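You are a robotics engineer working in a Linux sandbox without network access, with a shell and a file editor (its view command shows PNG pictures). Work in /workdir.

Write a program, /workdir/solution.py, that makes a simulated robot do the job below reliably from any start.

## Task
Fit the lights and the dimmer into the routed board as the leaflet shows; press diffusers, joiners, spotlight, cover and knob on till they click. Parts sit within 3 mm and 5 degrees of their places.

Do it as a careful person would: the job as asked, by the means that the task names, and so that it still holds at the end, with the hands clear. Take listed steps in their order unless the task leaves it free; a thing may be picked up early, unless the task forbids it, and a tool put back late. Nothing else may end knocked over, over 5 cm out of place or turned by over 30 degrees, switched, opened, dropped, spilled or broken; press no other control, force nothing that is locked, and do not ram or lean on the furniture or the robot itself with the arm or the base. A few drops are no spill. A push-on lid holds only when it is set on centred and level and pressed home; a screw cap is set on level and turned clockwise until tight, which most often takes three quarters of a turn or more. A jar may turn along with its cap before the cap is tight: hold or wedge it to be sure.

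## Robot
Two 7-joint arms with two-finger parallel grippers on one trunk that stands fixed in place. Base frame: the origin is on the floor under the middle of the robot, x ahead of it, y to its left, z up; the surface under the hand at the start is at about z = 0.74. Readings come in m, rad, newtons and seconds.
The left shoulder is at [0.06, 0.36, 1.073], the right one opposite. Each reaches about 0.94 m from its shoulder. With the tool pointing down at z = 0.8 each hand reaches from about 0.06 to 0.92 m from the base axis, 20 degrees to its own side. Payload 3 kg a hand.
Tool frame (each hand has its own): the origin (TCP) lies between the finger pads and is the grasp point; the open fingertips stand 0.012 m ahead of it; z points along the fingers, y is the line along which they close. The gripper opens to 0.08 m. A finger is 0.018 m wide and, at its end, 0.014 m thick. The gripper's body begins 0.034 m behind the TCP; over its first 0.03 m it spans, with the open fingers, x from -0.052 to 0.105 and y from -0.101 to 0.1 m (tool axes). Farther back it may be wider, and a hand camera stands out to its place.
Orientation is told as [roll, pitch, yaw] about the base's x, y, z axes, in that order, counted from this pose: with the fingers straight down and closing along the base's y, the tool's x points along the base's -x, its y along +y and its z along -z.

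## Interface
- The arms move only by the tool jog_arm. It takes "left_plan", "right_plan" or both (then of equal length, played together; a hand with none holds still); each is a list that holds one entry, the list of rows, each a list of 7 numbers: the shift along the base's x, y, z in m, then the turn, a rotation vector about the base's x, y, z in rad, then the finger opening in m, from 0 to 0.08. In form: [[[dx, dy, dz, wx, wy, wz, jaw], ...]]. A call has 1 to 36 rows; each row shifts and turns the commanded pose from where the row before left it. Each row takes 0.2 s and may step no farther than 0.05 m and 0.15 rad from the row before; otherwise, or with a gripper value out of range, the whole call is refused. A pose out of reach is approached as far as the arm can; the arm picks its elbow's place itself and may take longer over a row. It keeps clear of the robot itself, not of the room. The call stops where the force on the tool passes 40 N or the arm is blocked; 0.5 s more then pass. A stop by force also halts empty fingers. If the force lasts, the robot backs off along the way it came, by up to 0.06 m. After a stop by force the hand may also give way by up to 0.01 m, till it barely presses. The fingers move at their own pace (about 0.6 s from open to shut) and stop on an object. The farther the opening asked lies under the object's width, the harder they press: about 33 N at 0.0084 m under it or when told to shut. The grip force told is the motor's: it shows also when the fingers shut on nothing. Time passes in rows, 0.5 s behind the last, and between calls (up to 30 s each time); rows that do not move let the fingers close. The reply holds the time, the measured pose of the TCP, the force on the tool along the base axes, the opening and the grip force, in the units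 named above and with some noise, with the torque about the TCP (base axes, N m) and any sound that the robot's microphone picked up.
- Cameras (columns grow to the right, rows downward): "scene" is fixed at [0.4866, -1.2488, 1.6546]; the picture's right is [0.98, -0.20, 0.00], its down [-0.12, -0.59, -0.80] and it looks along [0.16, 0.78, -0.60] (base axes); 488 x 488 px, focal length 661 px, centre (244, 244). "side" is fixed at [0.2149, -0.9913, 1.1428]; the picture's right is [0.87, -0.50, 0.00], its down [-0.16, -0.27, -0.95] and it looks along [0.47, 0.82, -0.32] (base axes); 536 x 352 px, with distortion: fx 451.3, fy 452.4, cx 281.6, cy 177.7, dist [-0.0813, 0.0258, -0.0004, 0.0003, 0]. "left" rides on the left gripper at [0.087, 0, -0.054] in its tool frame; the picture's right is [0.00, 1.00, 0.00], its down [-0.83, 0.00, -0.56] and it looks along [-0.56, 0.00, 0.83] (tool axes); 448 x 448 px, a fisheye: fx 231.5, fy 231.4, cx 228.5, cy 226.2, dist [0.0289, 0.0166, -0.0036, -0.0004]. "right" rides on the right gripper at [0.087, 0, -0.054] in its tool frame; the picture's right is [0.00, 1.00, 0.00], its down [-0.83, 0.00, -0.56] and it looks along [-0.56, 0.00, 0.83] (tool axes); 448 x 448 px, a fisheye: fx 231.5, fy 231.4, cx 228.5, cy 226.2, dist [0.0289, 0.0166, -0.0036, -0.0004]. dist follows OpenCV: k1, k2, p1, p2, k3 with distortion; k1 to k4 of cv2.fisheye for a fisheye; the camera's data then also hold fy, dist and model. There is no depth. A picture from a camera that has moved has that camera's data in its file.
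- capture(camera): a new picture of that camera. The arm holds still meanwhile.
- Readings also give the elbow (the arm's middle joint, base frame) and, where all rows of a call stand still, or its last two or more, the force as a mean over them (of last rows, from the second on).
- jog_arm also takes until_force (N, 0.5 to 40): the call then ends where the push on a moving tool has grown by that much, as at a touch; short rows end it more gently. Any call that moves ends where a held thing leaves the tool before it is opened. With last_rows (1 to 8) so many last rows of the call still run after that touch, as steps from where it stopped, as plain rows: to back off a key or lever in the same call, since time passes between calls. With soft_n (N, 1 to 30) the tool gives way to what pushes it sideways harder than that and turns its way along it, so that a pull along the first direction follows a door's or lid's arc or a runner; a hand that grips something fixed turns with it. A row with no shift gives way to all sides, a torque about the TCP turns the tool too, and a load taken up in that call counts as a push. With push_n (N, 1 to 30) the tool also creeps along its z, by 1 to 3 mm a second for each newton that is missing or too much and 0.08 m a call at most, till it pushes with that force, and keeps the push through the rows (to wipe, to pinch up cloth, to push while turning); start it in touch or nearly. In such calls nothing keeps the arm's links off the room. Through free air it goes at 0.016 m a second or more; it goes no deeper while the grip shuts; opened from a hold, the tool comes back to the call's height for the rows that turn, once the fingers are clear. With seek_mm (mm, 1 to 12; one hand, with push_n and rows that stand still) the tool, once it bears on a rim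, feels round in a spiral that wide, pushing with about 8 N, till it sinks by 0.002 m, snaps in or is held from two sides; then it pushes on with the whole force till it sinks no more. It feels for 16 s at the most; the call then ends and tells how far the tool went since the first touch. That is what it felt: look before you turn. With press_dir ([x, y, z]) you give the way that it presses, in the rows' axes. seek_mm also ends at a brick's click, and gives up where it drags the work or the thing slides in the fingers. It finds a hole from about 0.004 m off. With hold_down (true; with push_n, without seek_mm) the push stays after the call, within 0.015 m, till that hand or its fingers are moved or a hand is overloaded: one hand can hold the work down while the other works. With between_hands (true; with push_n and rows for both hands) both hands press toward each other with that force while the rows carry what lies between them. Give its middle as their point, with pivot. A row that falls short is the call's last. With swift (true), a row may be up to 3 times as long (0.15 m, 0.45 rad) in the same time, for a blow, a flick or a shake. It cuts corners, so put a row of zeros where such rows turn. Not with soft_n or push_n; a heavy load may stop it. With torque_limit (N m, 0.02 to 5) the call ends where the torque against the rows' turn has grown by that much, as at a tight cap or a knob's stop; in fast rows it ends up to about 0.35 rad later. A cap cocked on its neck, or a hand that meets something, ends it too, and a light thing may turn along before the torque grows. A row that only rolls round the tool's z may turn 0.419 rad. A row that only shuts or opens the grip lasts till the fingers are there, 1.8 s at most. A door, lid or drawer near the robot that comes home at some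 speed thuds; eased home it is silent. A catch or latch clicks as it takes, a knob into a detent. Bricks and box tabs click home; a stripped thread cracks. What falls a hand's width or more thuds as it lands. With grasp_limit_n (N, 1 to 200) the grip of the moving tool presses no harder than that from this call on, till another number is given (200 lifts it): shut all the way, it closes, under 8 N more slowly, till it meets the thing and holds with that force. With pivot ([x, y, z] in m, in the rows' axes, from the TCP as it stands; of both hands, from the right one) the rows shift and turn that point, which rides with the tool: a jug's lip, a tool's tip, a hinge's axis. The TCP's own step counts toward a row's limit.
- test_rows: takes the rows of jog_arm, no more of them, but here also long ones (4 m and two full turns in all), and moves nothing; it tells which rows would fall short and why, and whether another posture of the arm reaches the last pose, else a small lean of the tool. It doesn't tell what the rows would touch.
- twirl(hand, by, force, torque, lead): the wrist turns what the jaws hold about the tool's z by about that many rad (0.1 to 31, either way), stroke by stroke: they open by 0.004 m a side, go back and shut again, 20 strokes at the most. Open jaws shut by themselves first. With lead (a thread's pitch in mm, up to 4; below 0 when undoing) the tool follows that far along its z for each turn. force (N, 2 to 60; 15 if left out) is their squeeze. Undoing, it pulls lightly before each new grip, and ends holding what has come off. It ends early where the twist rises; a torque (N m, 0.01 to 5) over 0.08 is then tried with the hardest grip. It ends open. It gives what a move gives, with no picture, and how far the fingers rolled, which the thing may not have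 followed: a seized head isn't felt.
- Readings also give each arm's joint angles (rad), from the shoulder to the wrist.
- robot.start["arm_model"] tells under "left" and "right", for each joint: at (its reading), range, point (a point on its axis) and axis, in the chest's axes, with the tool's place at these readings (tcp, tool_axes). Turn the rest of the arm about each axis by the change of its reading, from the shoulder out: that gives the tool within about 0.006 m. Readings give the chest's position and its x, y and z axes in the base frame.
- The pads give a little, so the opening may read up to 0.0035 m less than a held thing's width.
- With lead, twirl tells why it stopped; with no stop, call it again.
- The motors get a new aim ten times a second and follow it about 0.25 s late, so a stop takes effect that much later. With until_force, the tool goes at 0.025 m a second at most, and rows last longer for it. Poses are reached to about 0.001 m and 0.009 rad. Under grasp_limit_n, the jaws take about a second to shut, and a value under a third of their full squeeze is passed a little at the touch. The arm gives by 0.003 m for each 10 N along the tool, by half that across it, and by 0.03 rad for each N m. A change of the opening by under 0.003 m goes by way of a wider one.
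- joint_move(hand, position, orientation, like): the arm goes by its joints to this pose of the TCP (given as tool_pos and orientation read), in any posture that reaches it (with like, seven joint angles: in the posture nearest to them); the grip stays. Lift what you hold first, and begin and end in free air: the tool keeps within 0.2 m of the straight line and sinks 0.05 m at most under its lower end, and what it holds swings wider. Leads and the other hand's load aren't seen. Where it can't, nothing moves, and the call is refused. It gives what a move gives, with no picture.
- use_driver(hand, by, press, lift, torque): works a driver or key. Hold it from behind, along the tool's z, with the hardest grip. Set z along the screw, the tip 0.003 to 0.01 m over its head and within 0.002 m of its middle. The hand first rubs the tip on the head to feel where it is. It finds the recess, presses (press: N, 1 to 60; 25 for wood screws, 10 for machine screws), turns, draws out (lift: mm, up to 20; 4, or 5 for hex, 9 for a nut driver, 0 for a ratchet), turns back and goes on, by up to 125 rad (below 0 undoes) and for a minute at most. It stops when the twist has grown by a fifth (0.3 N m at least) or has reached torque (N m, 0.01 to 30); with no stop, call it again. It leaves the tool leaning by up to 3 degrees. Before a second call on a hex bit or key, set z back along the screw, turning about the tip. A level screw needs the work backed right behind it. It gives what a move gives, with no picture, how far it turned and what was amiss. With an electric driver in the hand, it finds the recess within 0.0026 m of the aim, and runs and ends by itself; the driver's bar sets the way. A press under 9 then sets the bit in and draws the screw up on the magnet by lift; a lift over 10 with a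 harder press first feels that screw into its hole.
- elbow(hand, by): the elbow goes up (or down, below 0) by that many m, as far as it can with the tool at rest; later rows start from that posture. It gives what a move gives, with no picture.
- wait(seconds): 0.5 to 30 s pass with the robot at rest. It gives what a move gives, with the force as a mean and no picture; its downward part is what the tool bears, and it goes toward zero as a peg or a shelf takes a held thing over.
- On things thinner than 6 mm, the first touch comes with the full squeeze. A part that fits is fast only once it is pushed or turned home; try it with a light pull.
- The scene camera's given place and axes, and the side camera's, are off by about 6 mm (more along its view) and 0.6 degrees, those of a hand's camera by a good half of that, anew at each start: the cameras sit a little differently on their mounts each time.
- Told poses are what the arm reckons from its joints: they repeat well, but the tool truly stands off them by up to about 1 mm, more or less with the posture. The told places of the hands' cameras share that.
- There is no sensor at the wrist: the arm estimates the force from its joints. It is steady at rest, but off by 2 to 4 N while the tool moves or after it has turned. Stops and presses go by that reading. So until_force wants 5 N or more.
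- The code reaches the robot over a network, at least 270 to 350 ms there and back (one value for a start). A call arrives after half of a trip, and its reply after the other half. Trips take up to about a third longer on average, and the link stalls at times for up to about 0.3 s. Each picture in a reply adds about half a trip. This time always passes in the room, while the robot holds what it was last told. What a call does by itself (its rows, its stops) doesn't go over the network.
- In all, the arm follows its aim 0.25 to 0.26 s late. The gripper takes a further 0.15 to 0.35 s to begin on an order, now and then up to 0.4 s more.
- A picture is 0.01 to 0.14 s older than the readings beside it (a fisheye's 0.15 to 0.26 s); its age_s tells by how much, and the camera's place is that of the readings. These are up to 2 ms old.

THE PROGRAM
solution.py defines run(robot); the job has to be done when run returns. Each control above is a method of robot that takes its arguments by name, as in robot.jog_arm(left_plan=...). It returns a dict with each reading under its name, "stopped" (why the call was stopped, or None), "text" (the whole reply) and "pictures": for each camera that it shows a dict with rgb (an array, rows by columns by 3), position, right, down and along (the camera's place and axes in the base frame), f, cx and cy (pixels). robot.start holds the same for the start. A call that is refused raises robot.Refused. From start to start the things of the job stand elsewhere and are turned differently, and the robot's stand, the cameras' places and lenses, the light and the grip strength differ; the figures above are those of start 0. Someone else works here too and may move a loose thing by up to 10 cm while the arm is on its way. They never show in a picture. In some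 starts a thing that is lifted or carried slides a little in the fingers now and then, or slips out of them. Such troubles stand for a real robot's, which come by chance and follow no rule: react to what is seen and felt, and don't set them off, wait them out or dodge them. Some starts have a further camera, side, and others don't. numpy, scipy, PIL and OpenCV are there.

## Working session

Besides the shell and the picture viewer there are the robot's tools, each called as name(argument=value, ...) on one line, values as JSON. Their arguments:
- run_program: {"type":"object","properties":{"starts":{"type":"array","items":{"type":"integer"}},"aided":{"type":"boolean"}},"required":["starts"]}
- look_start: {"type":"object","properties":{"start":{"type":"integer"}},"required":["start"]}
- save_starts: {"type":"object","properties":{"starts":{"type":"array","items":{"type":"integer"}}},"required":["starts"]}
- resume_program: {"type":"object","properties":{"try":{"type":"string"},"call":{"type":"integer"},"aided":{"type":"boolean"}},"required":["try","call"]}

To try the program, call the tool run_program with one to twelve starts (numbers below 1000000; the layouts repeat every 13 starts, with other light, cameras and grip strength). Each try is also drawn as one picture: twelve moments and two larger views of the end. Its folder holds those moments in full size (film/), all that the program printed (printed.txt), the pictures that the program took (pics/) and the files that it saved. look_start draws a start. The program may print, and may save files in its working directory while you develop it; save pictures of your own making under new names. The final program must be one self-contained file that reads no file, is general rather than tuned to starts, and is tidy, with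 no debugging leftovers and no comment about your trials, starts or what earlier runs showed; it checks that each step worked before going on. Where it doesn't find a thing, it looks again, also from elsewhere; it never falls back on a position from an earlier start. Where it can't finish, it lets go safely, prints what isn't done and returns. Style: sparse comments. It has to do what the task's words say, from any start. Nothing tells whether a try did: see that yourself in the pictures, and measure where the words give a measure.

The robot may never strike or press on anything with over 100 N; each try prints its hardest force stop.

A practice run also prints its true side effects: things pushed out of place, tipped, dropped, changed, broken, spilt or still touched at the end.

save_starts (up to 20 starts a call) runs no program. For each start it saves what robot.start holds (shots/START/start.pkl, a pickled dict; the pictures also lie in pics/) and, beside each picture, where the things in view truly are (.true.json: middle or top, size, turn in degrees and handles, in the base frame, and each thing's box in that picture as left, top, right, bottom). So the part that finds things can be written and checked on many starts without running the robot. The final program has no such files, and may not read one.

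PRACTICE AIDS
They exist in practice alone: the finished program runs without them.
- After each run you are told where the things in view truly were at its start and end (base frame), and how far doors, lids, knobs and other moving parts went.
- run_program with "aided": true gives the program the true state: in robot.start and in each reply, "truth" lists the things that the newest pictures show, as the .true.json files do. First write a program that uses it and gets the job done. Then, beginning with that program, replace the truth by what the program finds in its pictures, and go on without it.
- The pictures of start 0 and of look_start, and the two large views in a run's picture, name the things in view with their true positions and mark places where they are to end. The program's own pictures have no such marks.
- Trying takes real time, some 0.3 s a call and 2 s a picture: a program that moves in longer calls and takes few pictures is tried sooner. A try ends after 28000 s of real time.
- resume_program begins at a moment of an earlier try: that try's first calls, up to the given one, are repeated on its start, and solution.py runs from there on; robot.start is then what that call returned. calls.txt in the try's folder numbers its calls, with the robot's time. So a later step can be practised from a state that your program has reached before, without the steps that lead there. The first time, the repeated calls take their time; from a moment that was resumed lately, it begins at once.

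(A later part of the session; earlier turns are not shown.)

```bash
cd /workdir && ls && wc -l src/*.py && cat src/a_geom.py src/b_vision.py
```

```text
ba.pkl
ba.py
build.py
crops.py
dev.py
exp.py
fing.py
hand.py
he.py
lay.py
lib.py
lib0.py
montage.py
pics
runs
shots
solution.py
src
start0
sv.py
sv2.py
sv3.py
t1.py
t2.py
t3.py
t4.py
t5.py
t6.py
t7.py
t8.py
t9.py
v
  199 src/a_geom.py
  199 src/b_vision.py
  285 src/c_find.py
  388 src/d_plan.py
   68 src/e_arm.py
  428 src/f_job.py
   43 src/z_dev.py
 1610 total
"""Assembles the light panel: light bars, diffusers, joiners, spotlight, dimmer module, cover and knob."""
import itertools
from dataclasses import dataclass, field

import cv2
import numpy as np
from numpy.linalg import inv, norm
from scipy.ndimage import maximum_filter1d
from scipy.optimize import least_squares
from scipy.spatial.transform import Rotation

MM = 0.001
DEG = np.pi / 180
TABLE = 0.740
UP = np.array([0.0, 0.0, 1.0])
RANDOM = np.random.default_rng(0)


# ---------------------------------------------------------------- frames

def frame(position=(0, 0, 0), rotation=np.eye(3)):
    pose = np.eye(4)
    pose[:3, :3], pose[:3, 3] = rotation, position
    return pose


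def turn(vector):
    return Rotation.from_rotvec(vector).as_matrix()


def rotvec(rotation):
    return Rotation.from_matrix(rotation).as_rotvec()


def flat(x, y, z, yaw=0.0):
    c, s = np.cos(yaw), np.sin(yaw)
    return np.array([[c, -s, 0, x], [s, c, 0, y], [0, 0, 1, z], [0, 0, 0, 1]])


def shifted(pose, by):
    return frame(pose[:3, 3] + by, pose[:3, :3])


def apply(pose, points):
    return np.asarray(points, float) @ pose[:3, :3].T + pose[:3, 3]


def yaw_of(pose):
    return np.arctan2(pose[1, 0], pose[0, 0])


def tilt_of(pose):
    return np.arccos(np.clip(pose[2, 2], -1, 1))


def wrap(angle, period=2 * np.pi):
    return (angle + period / 2) % period - period / 2


def unit(vector):
    return vector / (norm(vector, axis=-1, keepdims=True) + 1e-12)


def corners(*spans):
    return np.array(list(itertools.product(*spans)), float)


def grown(points, margin):
    """The points of a body, widened on the level."""
    angles = np.arange(8) * np.pi / 4
    return (points[:, None] + margin * np.c_[np.cos(angles), np.sin(angles), 0 * angles]).reshape(-1, 3)


def distance(first, second):
    """Gap between the footprints of two convex bodies; below 0 where they overlap."""
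    angles = np.arange(180) * 2 * DEG
    directions = np.array([np.cos(angles), np.sin(angles)])
    return ((first[:, :2] @ directions).min(0) - (second[:, :2] @ directions).max(0)).max()


# ---------------------------------------------------------------- shapes (given in mm)

ANY, DARK, WARM, GOLD = (0, 0, 0), (-0.58, -0.58, -0.58), (0.8, 0.55, 0), (0.6, 0.2, -0.8)


def edge_rows(points, tangents, normals, tint, weight):
    """Edge samples: point, tangent, outward normal, colour of the inside against the outside, weight."""
    rows = np.empty((len(points), 13))
    rows[:, :3], rows[:, 3:6], rows[:, 6:9] = np.multiply(points, MM), tangents, normals
    rows[:, 9:12], rows[:, 12] = tint, weight
    return rows


def loop(size, z, tint=ANY, at=(0, 0), weight=1.0):
    """A level circle (size is its diameter) or rectangle (size is a pair)."""
    if np.isscalar(size):
        angles = np.linspace(0, 2 * np.pi, int(np.clip(size, 8, 44)), endpoint=False)
        normals = np.c_[np.cos(angles), np.sin(angles), 0 * angles]
        points = normals * size / 2
    else:
        points, normals = [], []
        for axis, sign in itertools.product((0, 1), (-1, 1)):
            half = max(size[1 - axis] / 2 - 2, 0)
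            for along in np.linspace(-half, half, int(np.clip(half * 0.8, 1, 12 + half / 5))):
                normals.append(np.eye(3)[axis] * sign)
                points.append(normals[-1] * size[axis] / 2 + np.eye(3)[1 - axis] * along)
    return edge_rows(np.add(points, [*at, z]), np.cross(UP, normals), normals, tint, weight)


@dataclass
class Prism:
    size: object
    bottom: float
    top: float

    def __post_init__(self):
        self.round = np.isscalar(self.size)
        if self.round:
            angles = np.arange(16) * np.pi / 8
            sides, reach = np.c_[np.cos(angles), np.sin(angles), 0 * angles], [self.size * 0.48] * 16
            outline = sides[:, :2] * self.size * 0.505
        else:
            sides, reach = np.r_[np.eye(3)[:2], -np.eye(3)[:2]], np.tile(self.size, 2) / 2
            outline = corners((-0.5, 0.5), (-0.5, 0.5)) * self.size
        self.planes = np.r_[sides, [UP, -UP]], (np.r_[reach, self.top, -self.bottom] - 0.5) * MM
        self.hull = np.array([[*p, z] for p in outline for z in (self.bottom, self.top)]) * MM

    def uprights(self, eye):
        """The vertical edges, or a cylinder's outline as seen from the eye."""
        if self.round:
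            half = np.arccos(min(1, self.size / 2 * MM / (norm(eye[:2]) + 1e-9)))
            angles = np.arctan2(eye[1], eye[0]) + np.array([-half, half])
            feet = np.c_[np.cos(angles), np.sin(angles)] * self.size / 2
        else:
            feet = corners((-0.5, 0.5), (-0.5, 0.5)) * self.size
        points = np.array([[*p, z] for p in feet for z in np.arange(self.bottom + 1.8, self.top - 1, 3)])
        return edge_rows(points, UP, unit(points * [1, 1, 0]), ANY, 0.7)

    def hides(self, points, eye):
        normals, offsets = self.planes
        room, slope = offsets - points @ normals.T, (eye - points) @ normals.T
        crossing = room / np.where(abs(slope) < 1e-9, 1e-9, slope)
        enter = np.where(slope < 0, crossing, 0).max(1)
        return enter.clip(0) < np.where(slope >= 0, crossing, 1).min(1)


class Shape:
    """Origin in the middle of the underside; the first solid is the one that is gripped."""

    def __init__(self, solids, loops, sunk=(np.zeros((0, 13)),)):
        self.solids, self.loops, self.sunk, self.body = solids, np.vstack(loops), np.vstack(sunk), solids[0]
        self.round = self.body.round
        self.length, self.width = np.broadcast_to(self.body.size, 2) * MM
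        self.height = self.body.top * MM
        self.middle = UP * self.height / 2
        self.hull = np.vstack([s.hull for s in solids])
        self.skin = np.vstack([loop(s.size, z)[:, :3] for s in solids for z in (s.bottom, s.top)])
        self.period = 0 if self.round else np.pi / 2 if self.length == self.width else np.pi

    def edges(self, eye):
        rows = np.vstack([self.loops] + [s.uprights(eye) for s in self.solids])
        ray = eye - self.sunk[:, :3]
        return np.r_[rows[~np.any([s.hides(rows[:, :3], eye) for s in self.solids], axis=0)],
                     self.sunk[ray[:, 2] > np.maximum(abs(ray[:, 1]), abs(ray[:, 0]) * 0.55)]]


def led_places(length):
    count = int((length - 8) / 12.5)
    return (np.arange(count) - (count - 1) / 2) * 12.5


def light_bar(length):
    leds = [loop((4, 3.2), 12, GOLD, (x, 0)) for x in led_places(length)]
    return Shape([Prism((length, 18), 0, 16)],
                 [loop((length, 18), 16), loop((length - 5.4, 12.6), 16, DARK, weight=0.4),
                  loop((length, 18), 0, weight=0.3)], leds)


def diffuser(length):
    return Shape([Prism((length, 18), 6, 14.5), Prism((length, 13), 13, 17), Prism((length - 6, 11.4), 0, 6.5)],
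                 [loop((length, 18), 14.5), loop((length, 13), 17, weight=0.7), loop((length, 18), 6)])


JOINER = Shape([Prism(30, 0, 22)], [loop(30, 21), loop(30, 1), loop(11.5, 22.2, GOLD, weight=2)])
SPOTLIGHT = Shape([Prism(54, 10, 22), Prism(48, 0, 10.5)],
                  [loop(52.5, 21.8), loop(53.6, 10, weight=0.4), loop(47.5, 0.3, weight=0.3)])
MODULE = Shape([Prism((44, 44), 0, 20), Prism(6, 20, 38)],
               [loop((43.4, 43.4), 19.7), loop((43.8, 43.8), 0.8), loop(6, 38, weight=0.5)]
               + [loop(5.6, 20.3, GOLD, at) for at in corners((-15, 15), (-15, 15))])
COVER = Shape([Prism((53, 53), 0, 15)], [loop((53, 53), 15), loop((53, 53), 0.3), loop(13.4, 15)])
KNOB = Shape([Prism(28, 0, 18)], [loop(26.2, 18), loop(28, 0.8)])
LENGTHS = {"long": 210, "medium": 102, "short": 66}
CHANNELS = {"long": (0, 70, 0), "medium": (125, 0, 90), "short": (-125, 18, 90)}
JOINER_PLACES = [(-125, 70, 0), (125, 70, 0), (125, -70, 0)]
SPOT_PLACE, DIMMER_PLACE = (0, -30, 0), (-125, -56, 0)
POCKETS = [((211.6, 19.6), CHANNELS["long"]), ((19.6, 103.6), CHANNELS["medium"]), ((19.6, 67.6), CHANNELS["short"]),
           (49.6, SPOT_PLACE), ((45.6, 45.6), DIMMER_PLACE)] + [(31.6, at) for at in JOINER_PLACES]
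BOARD = Shape([Prism((340, 220), 0, 24)],
              [loop((340, 220), 24, WARM)] + [loop(size, 24, DARK, at[:2]) for size, at in POCKETS])


# ---------------------------------------------------------------- pictures

def finger_boxes(gap):
    """Corner points of the pads and finger links in the tool frame."""
    half = gap / 2 / MM
    pad = corners((-9, 9), (half, half + 13.5), (-7, 12))
    link = np.r_[corners((-9, 9), (half + 5, half + 13.5), (-7,)), corners((-11, 11), (half + 6, half + 26), (-34, -22))]
    return [box * [MM, side * MM, MM] for side in (-1, 1) for box in (pad, link)]


def camera_frame(picture):
    axes = np.array([picture["right"], picture["down"], picture["along"]], float).T
    return frame(picture["position"], turn(rotvec(axes)))


class Mount:
    """Where a hand camera sits on its tool: as told, and as calibrated."""

    def __init__(self, told):
        self.told, self.true, self.slack = told, told, 14


class View:
    def __init__(self, picture, mount, tool, gap):
        self.rgb = np.asarray(picture["rgb"], np.float32)[:, :, :3]
        self.light = (self.rgb / 255) ** 2.2
        self.focal = np.array([picture["f"], picture.get("fy", picture["f"])])
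        self.centre = np.array([picture["cx"], picture["cy"]]) - 0.5
        self.dist = np.asarray(picture["dist"], float)
        self.mount, self.tool, self.gap = mount, tool, gap
        self.masks = {}

    @property
    def camera(self):
        return self.tool @ self.mount.true

    def project(self, points):
        camera = self.camera
        q = (points - camera[:3, 3]) @ camera[:3, :3]
        radius = np.hypot(q[..., 0], q[..., 1]) + 1e-12
        angle = np.arctan2(radius, q[..., 2])
        square, k = np.minimum(angle, 1.4) ** 2, self.dist
        bent = angle * (1 + square * (k[0] + square * (k[1] + square * (k[2] + square * k[3]))))
        return q[..., :2] * (bent / radius)[..., None] * self.focal + self.centre

    def sample(self, image, pixels):
        pixels = pixels.astype(np.float32)
        return cv2.remap(image, pixels[..., 0], pixels[..., 1], cv2.INTER_LINEAR)

    def blot(self, mask, points, margin):
        """Blanks the picture of a convex body. Straight edges bend in a fisheye, so long bodies go by slices."""
        first, second = np.triu_indices(len(points), 1) if len(points) <= 12 else ([0], [0])
        share = np.linspace(0, 1, 13)[:, None, None]
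        dense = np.r_[points, (points[first] * share + points[second] * (1 - share)).reshape(-1, 3)]
        along = dense[:, np.ptp(dense, axis=0).argmax()]
        cuts = np.linspace(along.min(), along.max(), 2 + int(np.ptp(along) / 0.06))
        pixels = self.project(dense).clip(-2000, 2000).round().astype(np.int32)
        for low, high in zip(cuts, cuts[1:]):
            outline = cv2.convexHull(pixels[(along > low - 0.012) & (along < high + 0.012)])
            cv2.fillConvexPoly(mask, outline, 0)
            cv2.polylines(mask, [outline], True, 0, 2 * margin + 1)

    @property
    def open(self):
        """Mask of the pixels that the hand itself doesn't cover."""
        slack = self.mount.slack
        if slack not in self.masks:
            mask = self.masks[slack] = np.zeros(self.rgb.shape[:2], np.uint8)
            cv2.circle(mask, tuple(self.centre.astype(int).tolist()), int(self.focal[0] * 1.13), 1, -1)
            mask[:3], mask[:, :3], mask[:, -3:] = 0, 0, 0
            lip = self.project(apply(self.tool, corners((0.017,), np.linspace(-0.11, 0.11, 15), (-0.032,))))
            below = np.r_[lip, [[2000, lip[-1, 1]], [2000, 2000], [-2000, 2000], [-2000, lip[0, 1]]]]
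            cv2.fillPoly(mask, [(below - [0, slack]).astype(np.int32)], 0)
            for box in finger_boxes(self.gap):
                self.blot(mask, apply(self.tool, box), slack)
        return self.masks[slack]

    def clear(self, bodies=()):
        mask = self.open.copy()
        for points in bodies:
            self.blot(mask, points, 3)
        return mask


# ---------------------------------------------------------------- fitting a shape to its edges

STEP = 0.5


@dataclass
class Fit:
    pose: np.ndarray
    support: float = 0.0
    seen: float = 0.0
    error: np.ndarray = field(default_factory=lambda: np.full(6, np.inf))


def edge_profiles(view, mask, shape, pose, axes, reach):
    """For each edge sample in sight: the contrast along its normal, its Jacobian and its weight."""
    rows = shape.edges(apply(inv(pose), view.camera[:3, 3]))
    points = apply(pose, rows[:, :3])
    pixels = view.project(points)
    keep = view.sample(mask, pixels[None])[0] > 0
    total = rows[:, 12].sum()
    rows, points, pixels = rows[keep], points[keep], pixels[keep]
    offsets = np.arange(-reach - 1, reach + 1.01, STEP)
    if not len(rows):
        return np.zeros((0, len(offsets) - 4)), np.zeros((0, 6)), np.zeros(0), total
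    slopes = np.stack([view.project(points + 1e-5 * axis) - pixels for axis in axes[:3, :3].T], 1) / 1e-5
    to_axes = pose[:3, :3].T @ axes[:3, :3]
    tangent = unit(np.einsum("ni,nij->nj", rows[:, 3:6] @ to_axes, slopes))
    normal = tangent[:, ::-1] * [-1, 1]
    normal *= np.where(np.einsum("ni,nij,nj->n", rows[:, 6:9] @ to_axes, slopes, normal) < 0, -1, 1)[:, None]
    line = pixels[:, None] + offsets[:, None] * normal[:, None]
    colour = sum(view.sample(view.light, line + side * tangent[:, None]) for side in (-1, 0, 1)) / 3
    colour *= 116 / (colour.mean((1, 2), keepdims=True) + 0.004) ** 0.55
    fall = (colour[:, :-4] + colour[:, 1:-3] - colour[:, 3:-1] - colour[:, 4:]) / 3
    tint = rows[:, None, 9:12]
    contrast = np.where(tint.any(2), (fall * tint).sum(2).clip(0), norm(fall, axis=2))
    contrast *= view.sample(mask, line[:, 2:-2]) > 0
    push = np.einsum("nij,nj->ni", slopes, normal)
    return contrast, np.c_[push, np.cross(apply(inv(axes), points), push)], rows[:, 12], total


def best_offset(contrast, jacobian, weight, state, spread):
    """Random search for the small motion that puts most samples on strong edges."""
    strength = cv2.GaussianBlur(np.pad(contrast / (contrast + 18), ((0, 0), (1, 1))), (5, 1), 1.2)
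    middle, rows = strength.shape[1] // 2, np.arange(len(weight))
    trials = np.r_[np.zeros((1, 6)), RANDOM.normal(size=(1200, 6)) * spread]
    for shrink in (0.35, 0.12, 0.05, 0):
        columns = (trials @ jacobian.T / STEP + middle).round().astype(int).clip(0, 2 * middle)
        score = strength[rows, columns] @ weight / weight.sum() - 0.002 * (((state + trials) / spread) ** 2).sum(1)
        best = trials[np.argsort(-score)[:16]]
        trials = np.r_[best, np.repeat(best, 25, 0) + RANDOM.normal(size=(400, 6)) * spread * shrink]
    return best[0]


def nearest_peaks(contrast, within):
    offsets = (np.arange(contrast.shape[1]) - contrast.shape[1] // 2) * STEP
    peaks = np.zeros_like(contrast)
    inner = contrast[:, 1:-1]
    peaks[:, 1:-1] = inner * ((inner >= contrast[:, :-2]) & (inner > contrast[:, 2:]))
    column = (peaks * np.exp(-0.5 * (offsets / within) ** 2)).argmax(1).clip(1, len(offsets) - 2)
    rows = np.arange(len(column))
    before, top, after = (contrast[rows, column + k] for k in (-1, 0, 1))
    fine = ((before - after) / np.minimum(before - 2 * top + after, -1e-6) / 2).clip(-1, 1)
    return offsets[column] + fine * STEP, peaks[rows, column]


def fit_shape(shape, pose, views, spread, bodies=(), axes=None, search=(12, 6)):
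    """Moves the pose until the shape's edges lie on the pictures'. spread: prior per axis, in mm and degrees."""
    spread = np.multiply(spread, [MM] * 3 + [DEG] * 3)
    axes = frame(apply(pose, shape.middle), (pose if axes is None else axes)[:3, :3])
    local, state = inv(axes) @ pose, np.zeros(6)
    masks = [view.clear(bodies) for view in views]
    for stage, reach in enumerate([*search, 3, 3, 3]):
        moved = axes @ frame(state[:3], turn(state[3:]))
        parts = [edge_profiles(v, m, shape, moved @ local, moved, reach) for v, m in zip(views, masks)]
        contrast, jacobian, weight = (np.concatenate([p[k] for p in parts]) for k in range(3))
        if len(weight) < 10:
            return Fit(pose)
        if stage < len(search):
            state = state + best_offset(contrast, jacobian, weight, state, spread)
            continue
        offset, peak = nearest_peaks(contrast, 1.5)
        trust, change = weight * peak ** 2 / (peak ** 2 + 6 ** 2), np.zeros(6)
        for width in (1.2, 0.8, 0.5, 0.5):
            robust = trust / (1 + ((offset - jacobian @ change) / width) ** 2)
            information = (jacobian.T * robust) @ jacobian + np.diag(spread ** -2.0)
            change = np.linalg.solve(information, jacobian.T @ (robust * offset) - state / spread ** 2)
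        state = state + change
    agree = trust * np.exp(-0.5 * ((offset - jacobian @ change) / 0.8) ** 2)
    return Fit(axes @ frame(state[:3], turn(state[3:])) @ local, agree.sum() / weight.sum(),
               max(p[2].sum() / p[3] for p in parts), np.sqrt(np.diag(inv(information))) / ([MM] * 3 + [DEG] * 3))


def calibrate(mount, views, board):
    """Finds the camera's true place on the tool, and the board, from views of the board."""
    marks = corners((-0.12, 0.12), (-0.07, 0.07), (BOARD.height,))
    for spread, search in (((7, 7, 5, 0.6, 0.6, 1.5), (20, 8)), ((1.5, 1.5, 1.5, 0.5, 0.5, 0.5), (4,))):
        fits = [(v, fit_shape(BOARD, board, [v], spread, search=search)) for v in views]
        sights = [(v.tool, apply(inv(v.camera) @ f.pose, marks)) for v, f in fits if f.support > 0.5 and f.seen > 0.3]
        if len(sights) < 3:
            return None

        def unpack(x):
            return (mount.told @ frame(x[:3] * MM, turn(x[3:6] * DEG)),
                    flat(board[0, 3] + x[6] * MM, board[1, 3] + x[7] * MM, TABLE + x[8] * MM, yaw_of(board) + x[9] * DEG))

        def residuals(x):
            camera, pose = unpack(x)
            misses = [(apply(tool @ camera, seen) - apply(pose, marks)).ravel() / (0.6 * MM) for tool, seen in sights]
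            return np.concatenate(misses + [x[:3] / 5, x[3:6] / 0.5, [x[8] / 0.3]])

        mount.true, board = unpack(least_squares(residuals, np.zeros(10), loss="soft_l1").x)
        mount.slack = 3
    return board
```

```bash
cd /workdir && cat src/c_find.py
```

```text
# ---------------------------------------------------------------- finding things on the table

class Grid:
    """A top-down raster: rows run along x, columns along y."""

    def __init__(self, low, high, cell):
        self.low, self.cell = np.array(low, float), cell
        self.size = tuple(np.ceil((np.array(high) - low) / cell).astype(int))

    def points(self):
        return np.stack(np.indices(self.size), -1) * self.cell + self.low

    def index(self, points):
        index = ((points[..., :2] - self.low) / self.cell).round().astype(int)
        return index[..., 0].clip(0, self.size[0] - 1), index[..., 1].clip(0, self.size[1] - 1)

    def footprint(self, points, margin=0.0):
        mask = np.zeros(self.size, np.uint8)
        outline = cv2.convexHull(((points[:, 1::-1] - self.low[::-1]) / self.cell * 16).round().astype(np.int32))
        cv2.fillConvexPoly(mask, outline, 1, shift=4)
        if margin:
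            cv2.polylines(mask, [outline], True, 1, max(1, round(2 * margin / self.cell)), shift=4)
        return mask > 0


def ramp(value, start, end):
    return np.clip((value - start) / (end - start), 0, 1)


def pocket_outline(size, at):
    return Prism(size, 23, 24).hull + [at[0] * MM, at[1] * MM, 0]


def from_above(view, points, bodies=()):
    """The picture resampled at the given points, and how well each of them is seen."""
    pixels = view.project(points)
    ray = view.camera[:3, 3] - points
    distance = norm(ray, axis=-1)
    quality = (ray[..., 2].clip(0) / distance) ** 3 / np.maximum(distance, 0.2) ** 2 * 0.04
    smooth = cv2.GaussianBlur(view.rgb, (0, 0), 0.7)
    return view.sample(smooth, pixels) + 4, quality * (view.sample(view.clear(bodies), pixels) > 0)


def table_colour(colour, weight):
    """The commonest near-neutral colour."""
    samples = np.log(colour[weight > 0.05][::7])
    if len(samples) < 50:
        return np.full(3, 140.0)
    hue = samples - samples.mean(1, keepdims=True)
    for width, centre in ((0.16, np.zeros(3)), (0.08, None), (0.05, None)):
        centre = np.median(hue[near], 0) if centre is None else centre
        near = norm(hue - centre, axis=1) < max(width, np.percentile(norm(hue - centre, axis=1), 5))
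    return np.exp(np.median(samples[near], 0))


def colour_maps(views, grid, board=None, bodies=()):
    """How white, black, green, gold, red, wooden and bare each cell looks, merged over the views."""
    on_board = pockets = np.zeros(grid.size, bool)
    if board is not None:
        on_board = grid.footprint(apply(board, BOARD.hull))
        pockets = np.any([grid.footprint(apply(board, pocket_outline(*p)), 0.003) for p in POCKETS], 0)
    height = TABLE + np.where(on_board, 0.036, 0.017 if board is not None else BOARD.height)
    points, total, maps = np.dstack([grid.points(), height]), 1e-9, {}
    for view in views:
        colour, weight = from_above(view, points, bodies)
        colour = np.log(colour / table_colour(colour, weight * ~on_board))
        ground = np.zeros_like(colour)
        for region in (on_board, ~on_board):
            known = region & ~pockets & (weight > 0)
            if known.sum() > 50:
                filled = np.where(known[..., None], colour, np.median(colour[known], 0))
                coded = (filled * 60 + 160).clip(0, 255).astype(np.uint8)
                ground[region] = (cv2.medianBlur(coded, int(0.055 / grid.cell) * 2 + 1)[region] - 160.0) / 60
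        (r, g, b), lift = colour.transpose(2, 0, 1), colour - ground
        neutral = ramp(np.ptp(colour, axis=2), 0.42, 0.25)
        scores = {
            "white": neutral * ramp(np.where(on_board, lift[..., 2] * 1.2, lift[..., 0]), 0.08, 0.26),
            "black": ramp(np.ptp(colour, axis=2), 0.6, 0.35) * ramp(lift.mean(2), -0.22, -0.5) * ~pockets,
            "green": ramp(g - np.maximum(r, b), 0.08, 0.22),
            "gold": ramp(g - b - 0.25 * on_board, 0.12, 0.35) * ramp(r - g, 0.5, 0.35) * ramp(r - g, -0.05, 0.05),
            "red": ramp(r - np.maximum(g, b), 0.55, 0.8),
            "wood": ramp(g - b, 0.08, 0.18) * ramp(r - g, 0.24, 0.16) * ramp(r, -0.1, 0.1),
            "bare": ramp(np.ptp(colour, axis=2), 0.16, 0.09) * ramp(abs(lift.mean(2) + 0.1), 0.42, 0.26),
        }
        total = total + weight
        for name, score in scores.items():
            maps[name] = maps.get(name, 0) + score * weight
    maps = {name: (score / (total + 0.004)).astype(np.float32) for name, score in maps.items()}
    return maps | {"seen": total, "open": np.ones(grid.size, np.float32)}


def stencil(shape, yaw, cell):
    """Matched filter: the footprint counts for, a band round it against."""
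    half = int(np.hypot(shape.length, shape.width) / 2 / cell) + 7
    x, y = np.abs(((np.stack(np.indices((2 * half + 1,) * 2), -1) - half) * cell @ flat(0, 0, 0, yaw)[:2, :2])
                  .transpose(2, 0, 1))
    if shape.round:
        past = [np.hypot(x, y) - shape.width / 2]
        outside = past[0]
    else:
        past = [x - shape.length / 2, y - shape.width / 2]
        outside = np.maximum(*past)
    inside = ramp(outside, cell / 2, -cell / 2)
    bands = [(outside < 0.01) & (own > 0.003) & (other < 0 if own is not other else True)
             for own, other in zip(past, past[::-1])]
    return (inside / inside.sum() - sum(band / band.sum() for band in bands) * 0.7).astype(np.float32)


def board_stencil(yaw, cell):
    grid = Grid((-0.22, -0.22), (0.22 + cell / 2,) * 2, cell)
    pose = flat(0, 0, 0, yaw)
    holes = np.any([grid.footprint(apply(pose, pocket_outline(*p))) for p in POCKETS], 0)
    wood = grid.footprint(apply(pose, BOARD.hull))
    band = grid.footprint(apply(pose, BOARD.hull), 0.015) & ~wood
    wood &= ~holes
    return (wood / wood.sum() - 0.6 * holes / holes.sum() - 0.4 * band / band.sum()).astype(np.float32)


def matches(score, grid, stencils, count, least):
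    """The best places and headings for a set of (yaw, stencil) in a score map."""
    best, heading = np.full(grid.size, -1, np.float32), np.zeros(grid.size)
    for yaw, kernel in stencils:
        response = cv2.filter2D(score, -1, kernel, borderType=cv2.BORDER_CONSTANT)
        heading[response > best] = yaw
        best = np.maximum(best, response)
    found = []
    while len(found) < count and best.max() > least:
        row, column = np.unravel_index(best.argmax(), grid.size)
        found.append((best[row, column], *(grid.low + np.array([row, column]) * grid.cell), heading[row, column]))
        cv2.circle(best, (int(column), int(row)), int(0.02 / grid.cell), -1, -1)
    return found


def find_board(views):
    grid = Grid((0.4, -0.6), (1.2, 0.6), 0.005)
    stencils = [(yaw, board_stencil(yaw, grid.cell)) for yaw in np.arange(0, 360, 4) * DEG]
    for _, x, y, yaw in matches(colour_maps(views, grid)["wood"], grid, stencils, 1, 0.3):
        fits = [fit_shape(BOARD, flat(x, y, TABLE, yaw), [v], (7, 7, 4, 0.5, 0.5, 2), search=(20, 10)) for v in views]
        fit = max(fits, key=lambda f: f.support * f.seen)
        if fit.support > 0.5:
            return flat(*fit.pose[:2, 3], TABLE, yaw_of(fit.pose))
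    return None


def find_leaflet(maps, grid, board):
    """The foot of the leaflet, which stands behind the board; its x axis points to the back."""
    paper = np.clip(maps["white"] + maps["wood"], 0, 1) * ~grid.footprint(apply(board, BOARD.hull), 0.004)
    offsets = (np.stack(np.indices((241, 241)), -1) - 120) * grid.cell
    stencils = []
    for yaw in np.arange(-40, 41, 2) * DEG:
        back, side = (offsets @ flat(0, 0, 0, yaw)[:2, :2]).transpose(2, 0, 1)
        sheet, front = (abs(side) < 0.21) & (abs(back - 0.01) < 0.01), (abs(side) < 0.21) & (abs(back + 0.01) < 0.01)
        stencils.append((yaw, (sheet / sheet.sum() - front / front.sum()).astype(np.float32)))
    for _, x, y, yaw in matches(paper.astype(np.float32), grid, stencils, 8, 0.35):
        if x > board[0, 3] + 0.08:
            return flat(x - 0.008, y, TABLE, yaw)
    return None


@dataclass(eq=False)
class Part:
    """seat: place on the board. depth: how far it sinks into what guides it. tip: height of the fingertips on it.
    let_go: height over its seat at which it is released. base: the part that it goes on."""
    name: str
    shape: Shape
    colours: tuple
    seat: np.ndarray
    depth: float
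    tip: float
    let_go: float = 0.0
    base: object = None
    pose: object = None
    last: object = None
    seated: bool = False

    @property
    def clicks(self):
        return not self.let_go

    @property
    def hull(self):
        return apply(self.pose, self.shape.hull)

    @property
    def centre(self):
        return apply(self.pose, self.shape.middle)


def make_parts():
    """All parts in the leaflet's order."""
    def seat(place, z):
        return flat(place[0] * MM, place[1] * MM, z * MM, place[2] * DEG)

    bars = [Part(f"{size} light bar", light_bar(length), ("white",), seat(CHANNELS[size], 14), 0.01, 0.0065, 0.005)
            for size, length in LENGTHS.items()]
    diffusers = [Part(f"{size} diffuser", diffuser(length), ("white",), seat(CHANNELS[size], 24), 0.006, 0.007, base=bar)
                 for (size, length), bar in zip(LENGTHS.items(), bars)]
    joiners = [Part("joiner", JOINER, ("black", "gold"), seat(place, 14), 0.01, 0.0115) for place in JOINER_PLACES]
    spotlight = Part("spotlight", SPOTLIGHT, ("white",), seat(SPOT_PLACE, 14), 0.01, 0.0115)
    module = Part("dimmer module", MODULE, ("green",), seat(DIMMER_PLACE, 14), 0.01, 0.008, 0.0035)
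    cover = Part("dimmer cover", COVER, ("black",), seat(DIMMER_PLACE, 24), 0.01, 0.003, base=module)
    knob = Part("dimmer knob", KNOB, ("gold",), seat(DIMMER_PLACE, 40), 0.012, 0.003, base=module)
    return bars + diffusers + joiners + [spotlight, module, cover, knob]


def best_views(views, hull, count):
    def merit(view):
        ray = view.camera[:3, 3] - hull.mean(0)
        inside = view.sample(view.open, view.project(hull)[None]).mean()
        return inside ** 3 * unit(ray)[2] ** 2 / max(norm(ray), 0.15) ** 2

    ranked = sorted(((merit(v), k) for k, v in enumerate(views)), reverse=True)
    return [views[k] for score, k in ranked[:count] if score > 0.25 * ranked[0][0]]


def led_contrast(shape, pose, views, bodies=()):
    """How much yellower a strip is at the places of a light bar's LEDs than between them."""
    x = led_places(shape.length / MM)
    points = apply(pose, np.stack([np.c_[x + shift, 0 * x, 0 * x + 12] for shift in (0, -6.25, 6.25)]) * MM)
    best = 0.0
    for view in views:
        pixels = view.project(points)
        colour, seen = np.log(view.sample(view.rgb, pixels) + 10), view.sample(view.clear(bodies), pixels).all(0)
        yellow = colour[..., 0] - colour[..., 2]
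        if seen.sum() >= 2:
            best = max(best, np.median((yellow[0] - yellow[1:].max(0))[seen]))
    return best


def likeness(part, pose, views, bodies=()):
    """Tells light bars from diffusers, which have the same outline."""
    if part.shape.period != np.pi:
        return 1.0
    lit = ramp(led_contrast(part.shape, pose, views, bodies), 0.01, 0.05)
    return 1 - 0.7 * (lit if part.clicks else 1 - lit)


def rest_height(board, point):
    """Height of what lies under a point: the board or the table."""
    inside = (abs(apply(inv(board), point)[:2]) < [BOARD.length / 2, BOARD.width / 2]).all()
    return TABLE + BOARD.height * inside


def standing(shape, doubt):
    """Prior spread for a part that stands flat, with its place known to about doubt mm."""
    return doubt, doubt, 0.4, 0.1, 0.1, 0.06 * doubt / shape.length if shape.period else 0.01


def sightings(part, views, maps, grid, board, bodies=()):
    """Places where the part seems to stand upright, as (quality, pose)."""
    shape, found = part.shape, []
    yaws = np.arange(0, shape.period, 0.007 / shape.length) if shape.period else [0.0]
    score = np.clip(sum(maps[name] for name in part.colours), 0, 1) * maps["open"]
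    for match, x, y, yaw in matches(score, grid, [(a, stencil(shape, a, grid.cell)) for a in yaws], 6, 0.1):
        pose = flat(x, y, rest_height(board, (x, y, 0)), yaw)
        near = best_views(views, apply(pose, shape.hull), 2)
        fit = fit_shape(shape, pose, near, standing(shape, 3), bodies) if near else Fit(pose)
        if fit.seen > 0.4:
            found.append((fit.support * min(1, 0.4 + match) * likeness(part, fit.pose, near, bodies), fit.pose))
    return found


def disc(radius, grid):
    return cv2.getStructuringElement(cv2.MORPH_ELLIPSE, (2 * round(radius / grid.cell) + 1,) * 2)


def table_top(maps, grid, board):
    """The cells that belong to the table, with what lies on it."""
    known = (maps["bare"] > 0.5) | grid.footprint(apply(board, BOARD.hull), 0.01)
    known = cv2.morphologyEx(known.astype(np.uint8), cv2.MORPH_OPEN, disc(0.008, grid))
    known = cv2.morphologyEx(known, cv2.MORPH_CLOSE, disc(0.06, grid))
    labels = cv2.connectedComponents(cv2.morphologyEx(known, cv2.MORPH_OPEN, disc(0.03, grid)))[1]
    return labels == labels[grid.index(board[:3, 3])]


def find_parts(parts, views, maps, grid, board, bodies=()):
    """Gives a pose to each of the parts that is seen; large ones first, so that they explain their cells."""
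    for part in sorted(parts, key=lambda p: (-p.shape.length, p.clicks)):
        quality, pose = max(sightings(part, views, maps, grid, board, bodies), key=lambda s: s[0], default=(0, None))
        print(part.name, round(quality, 2), end="; ")  # DEV
        if quality > 0.36:
            part.pose = pose
            maps["open"][grid.footprint(part.hull, 0.004)] = 0
```

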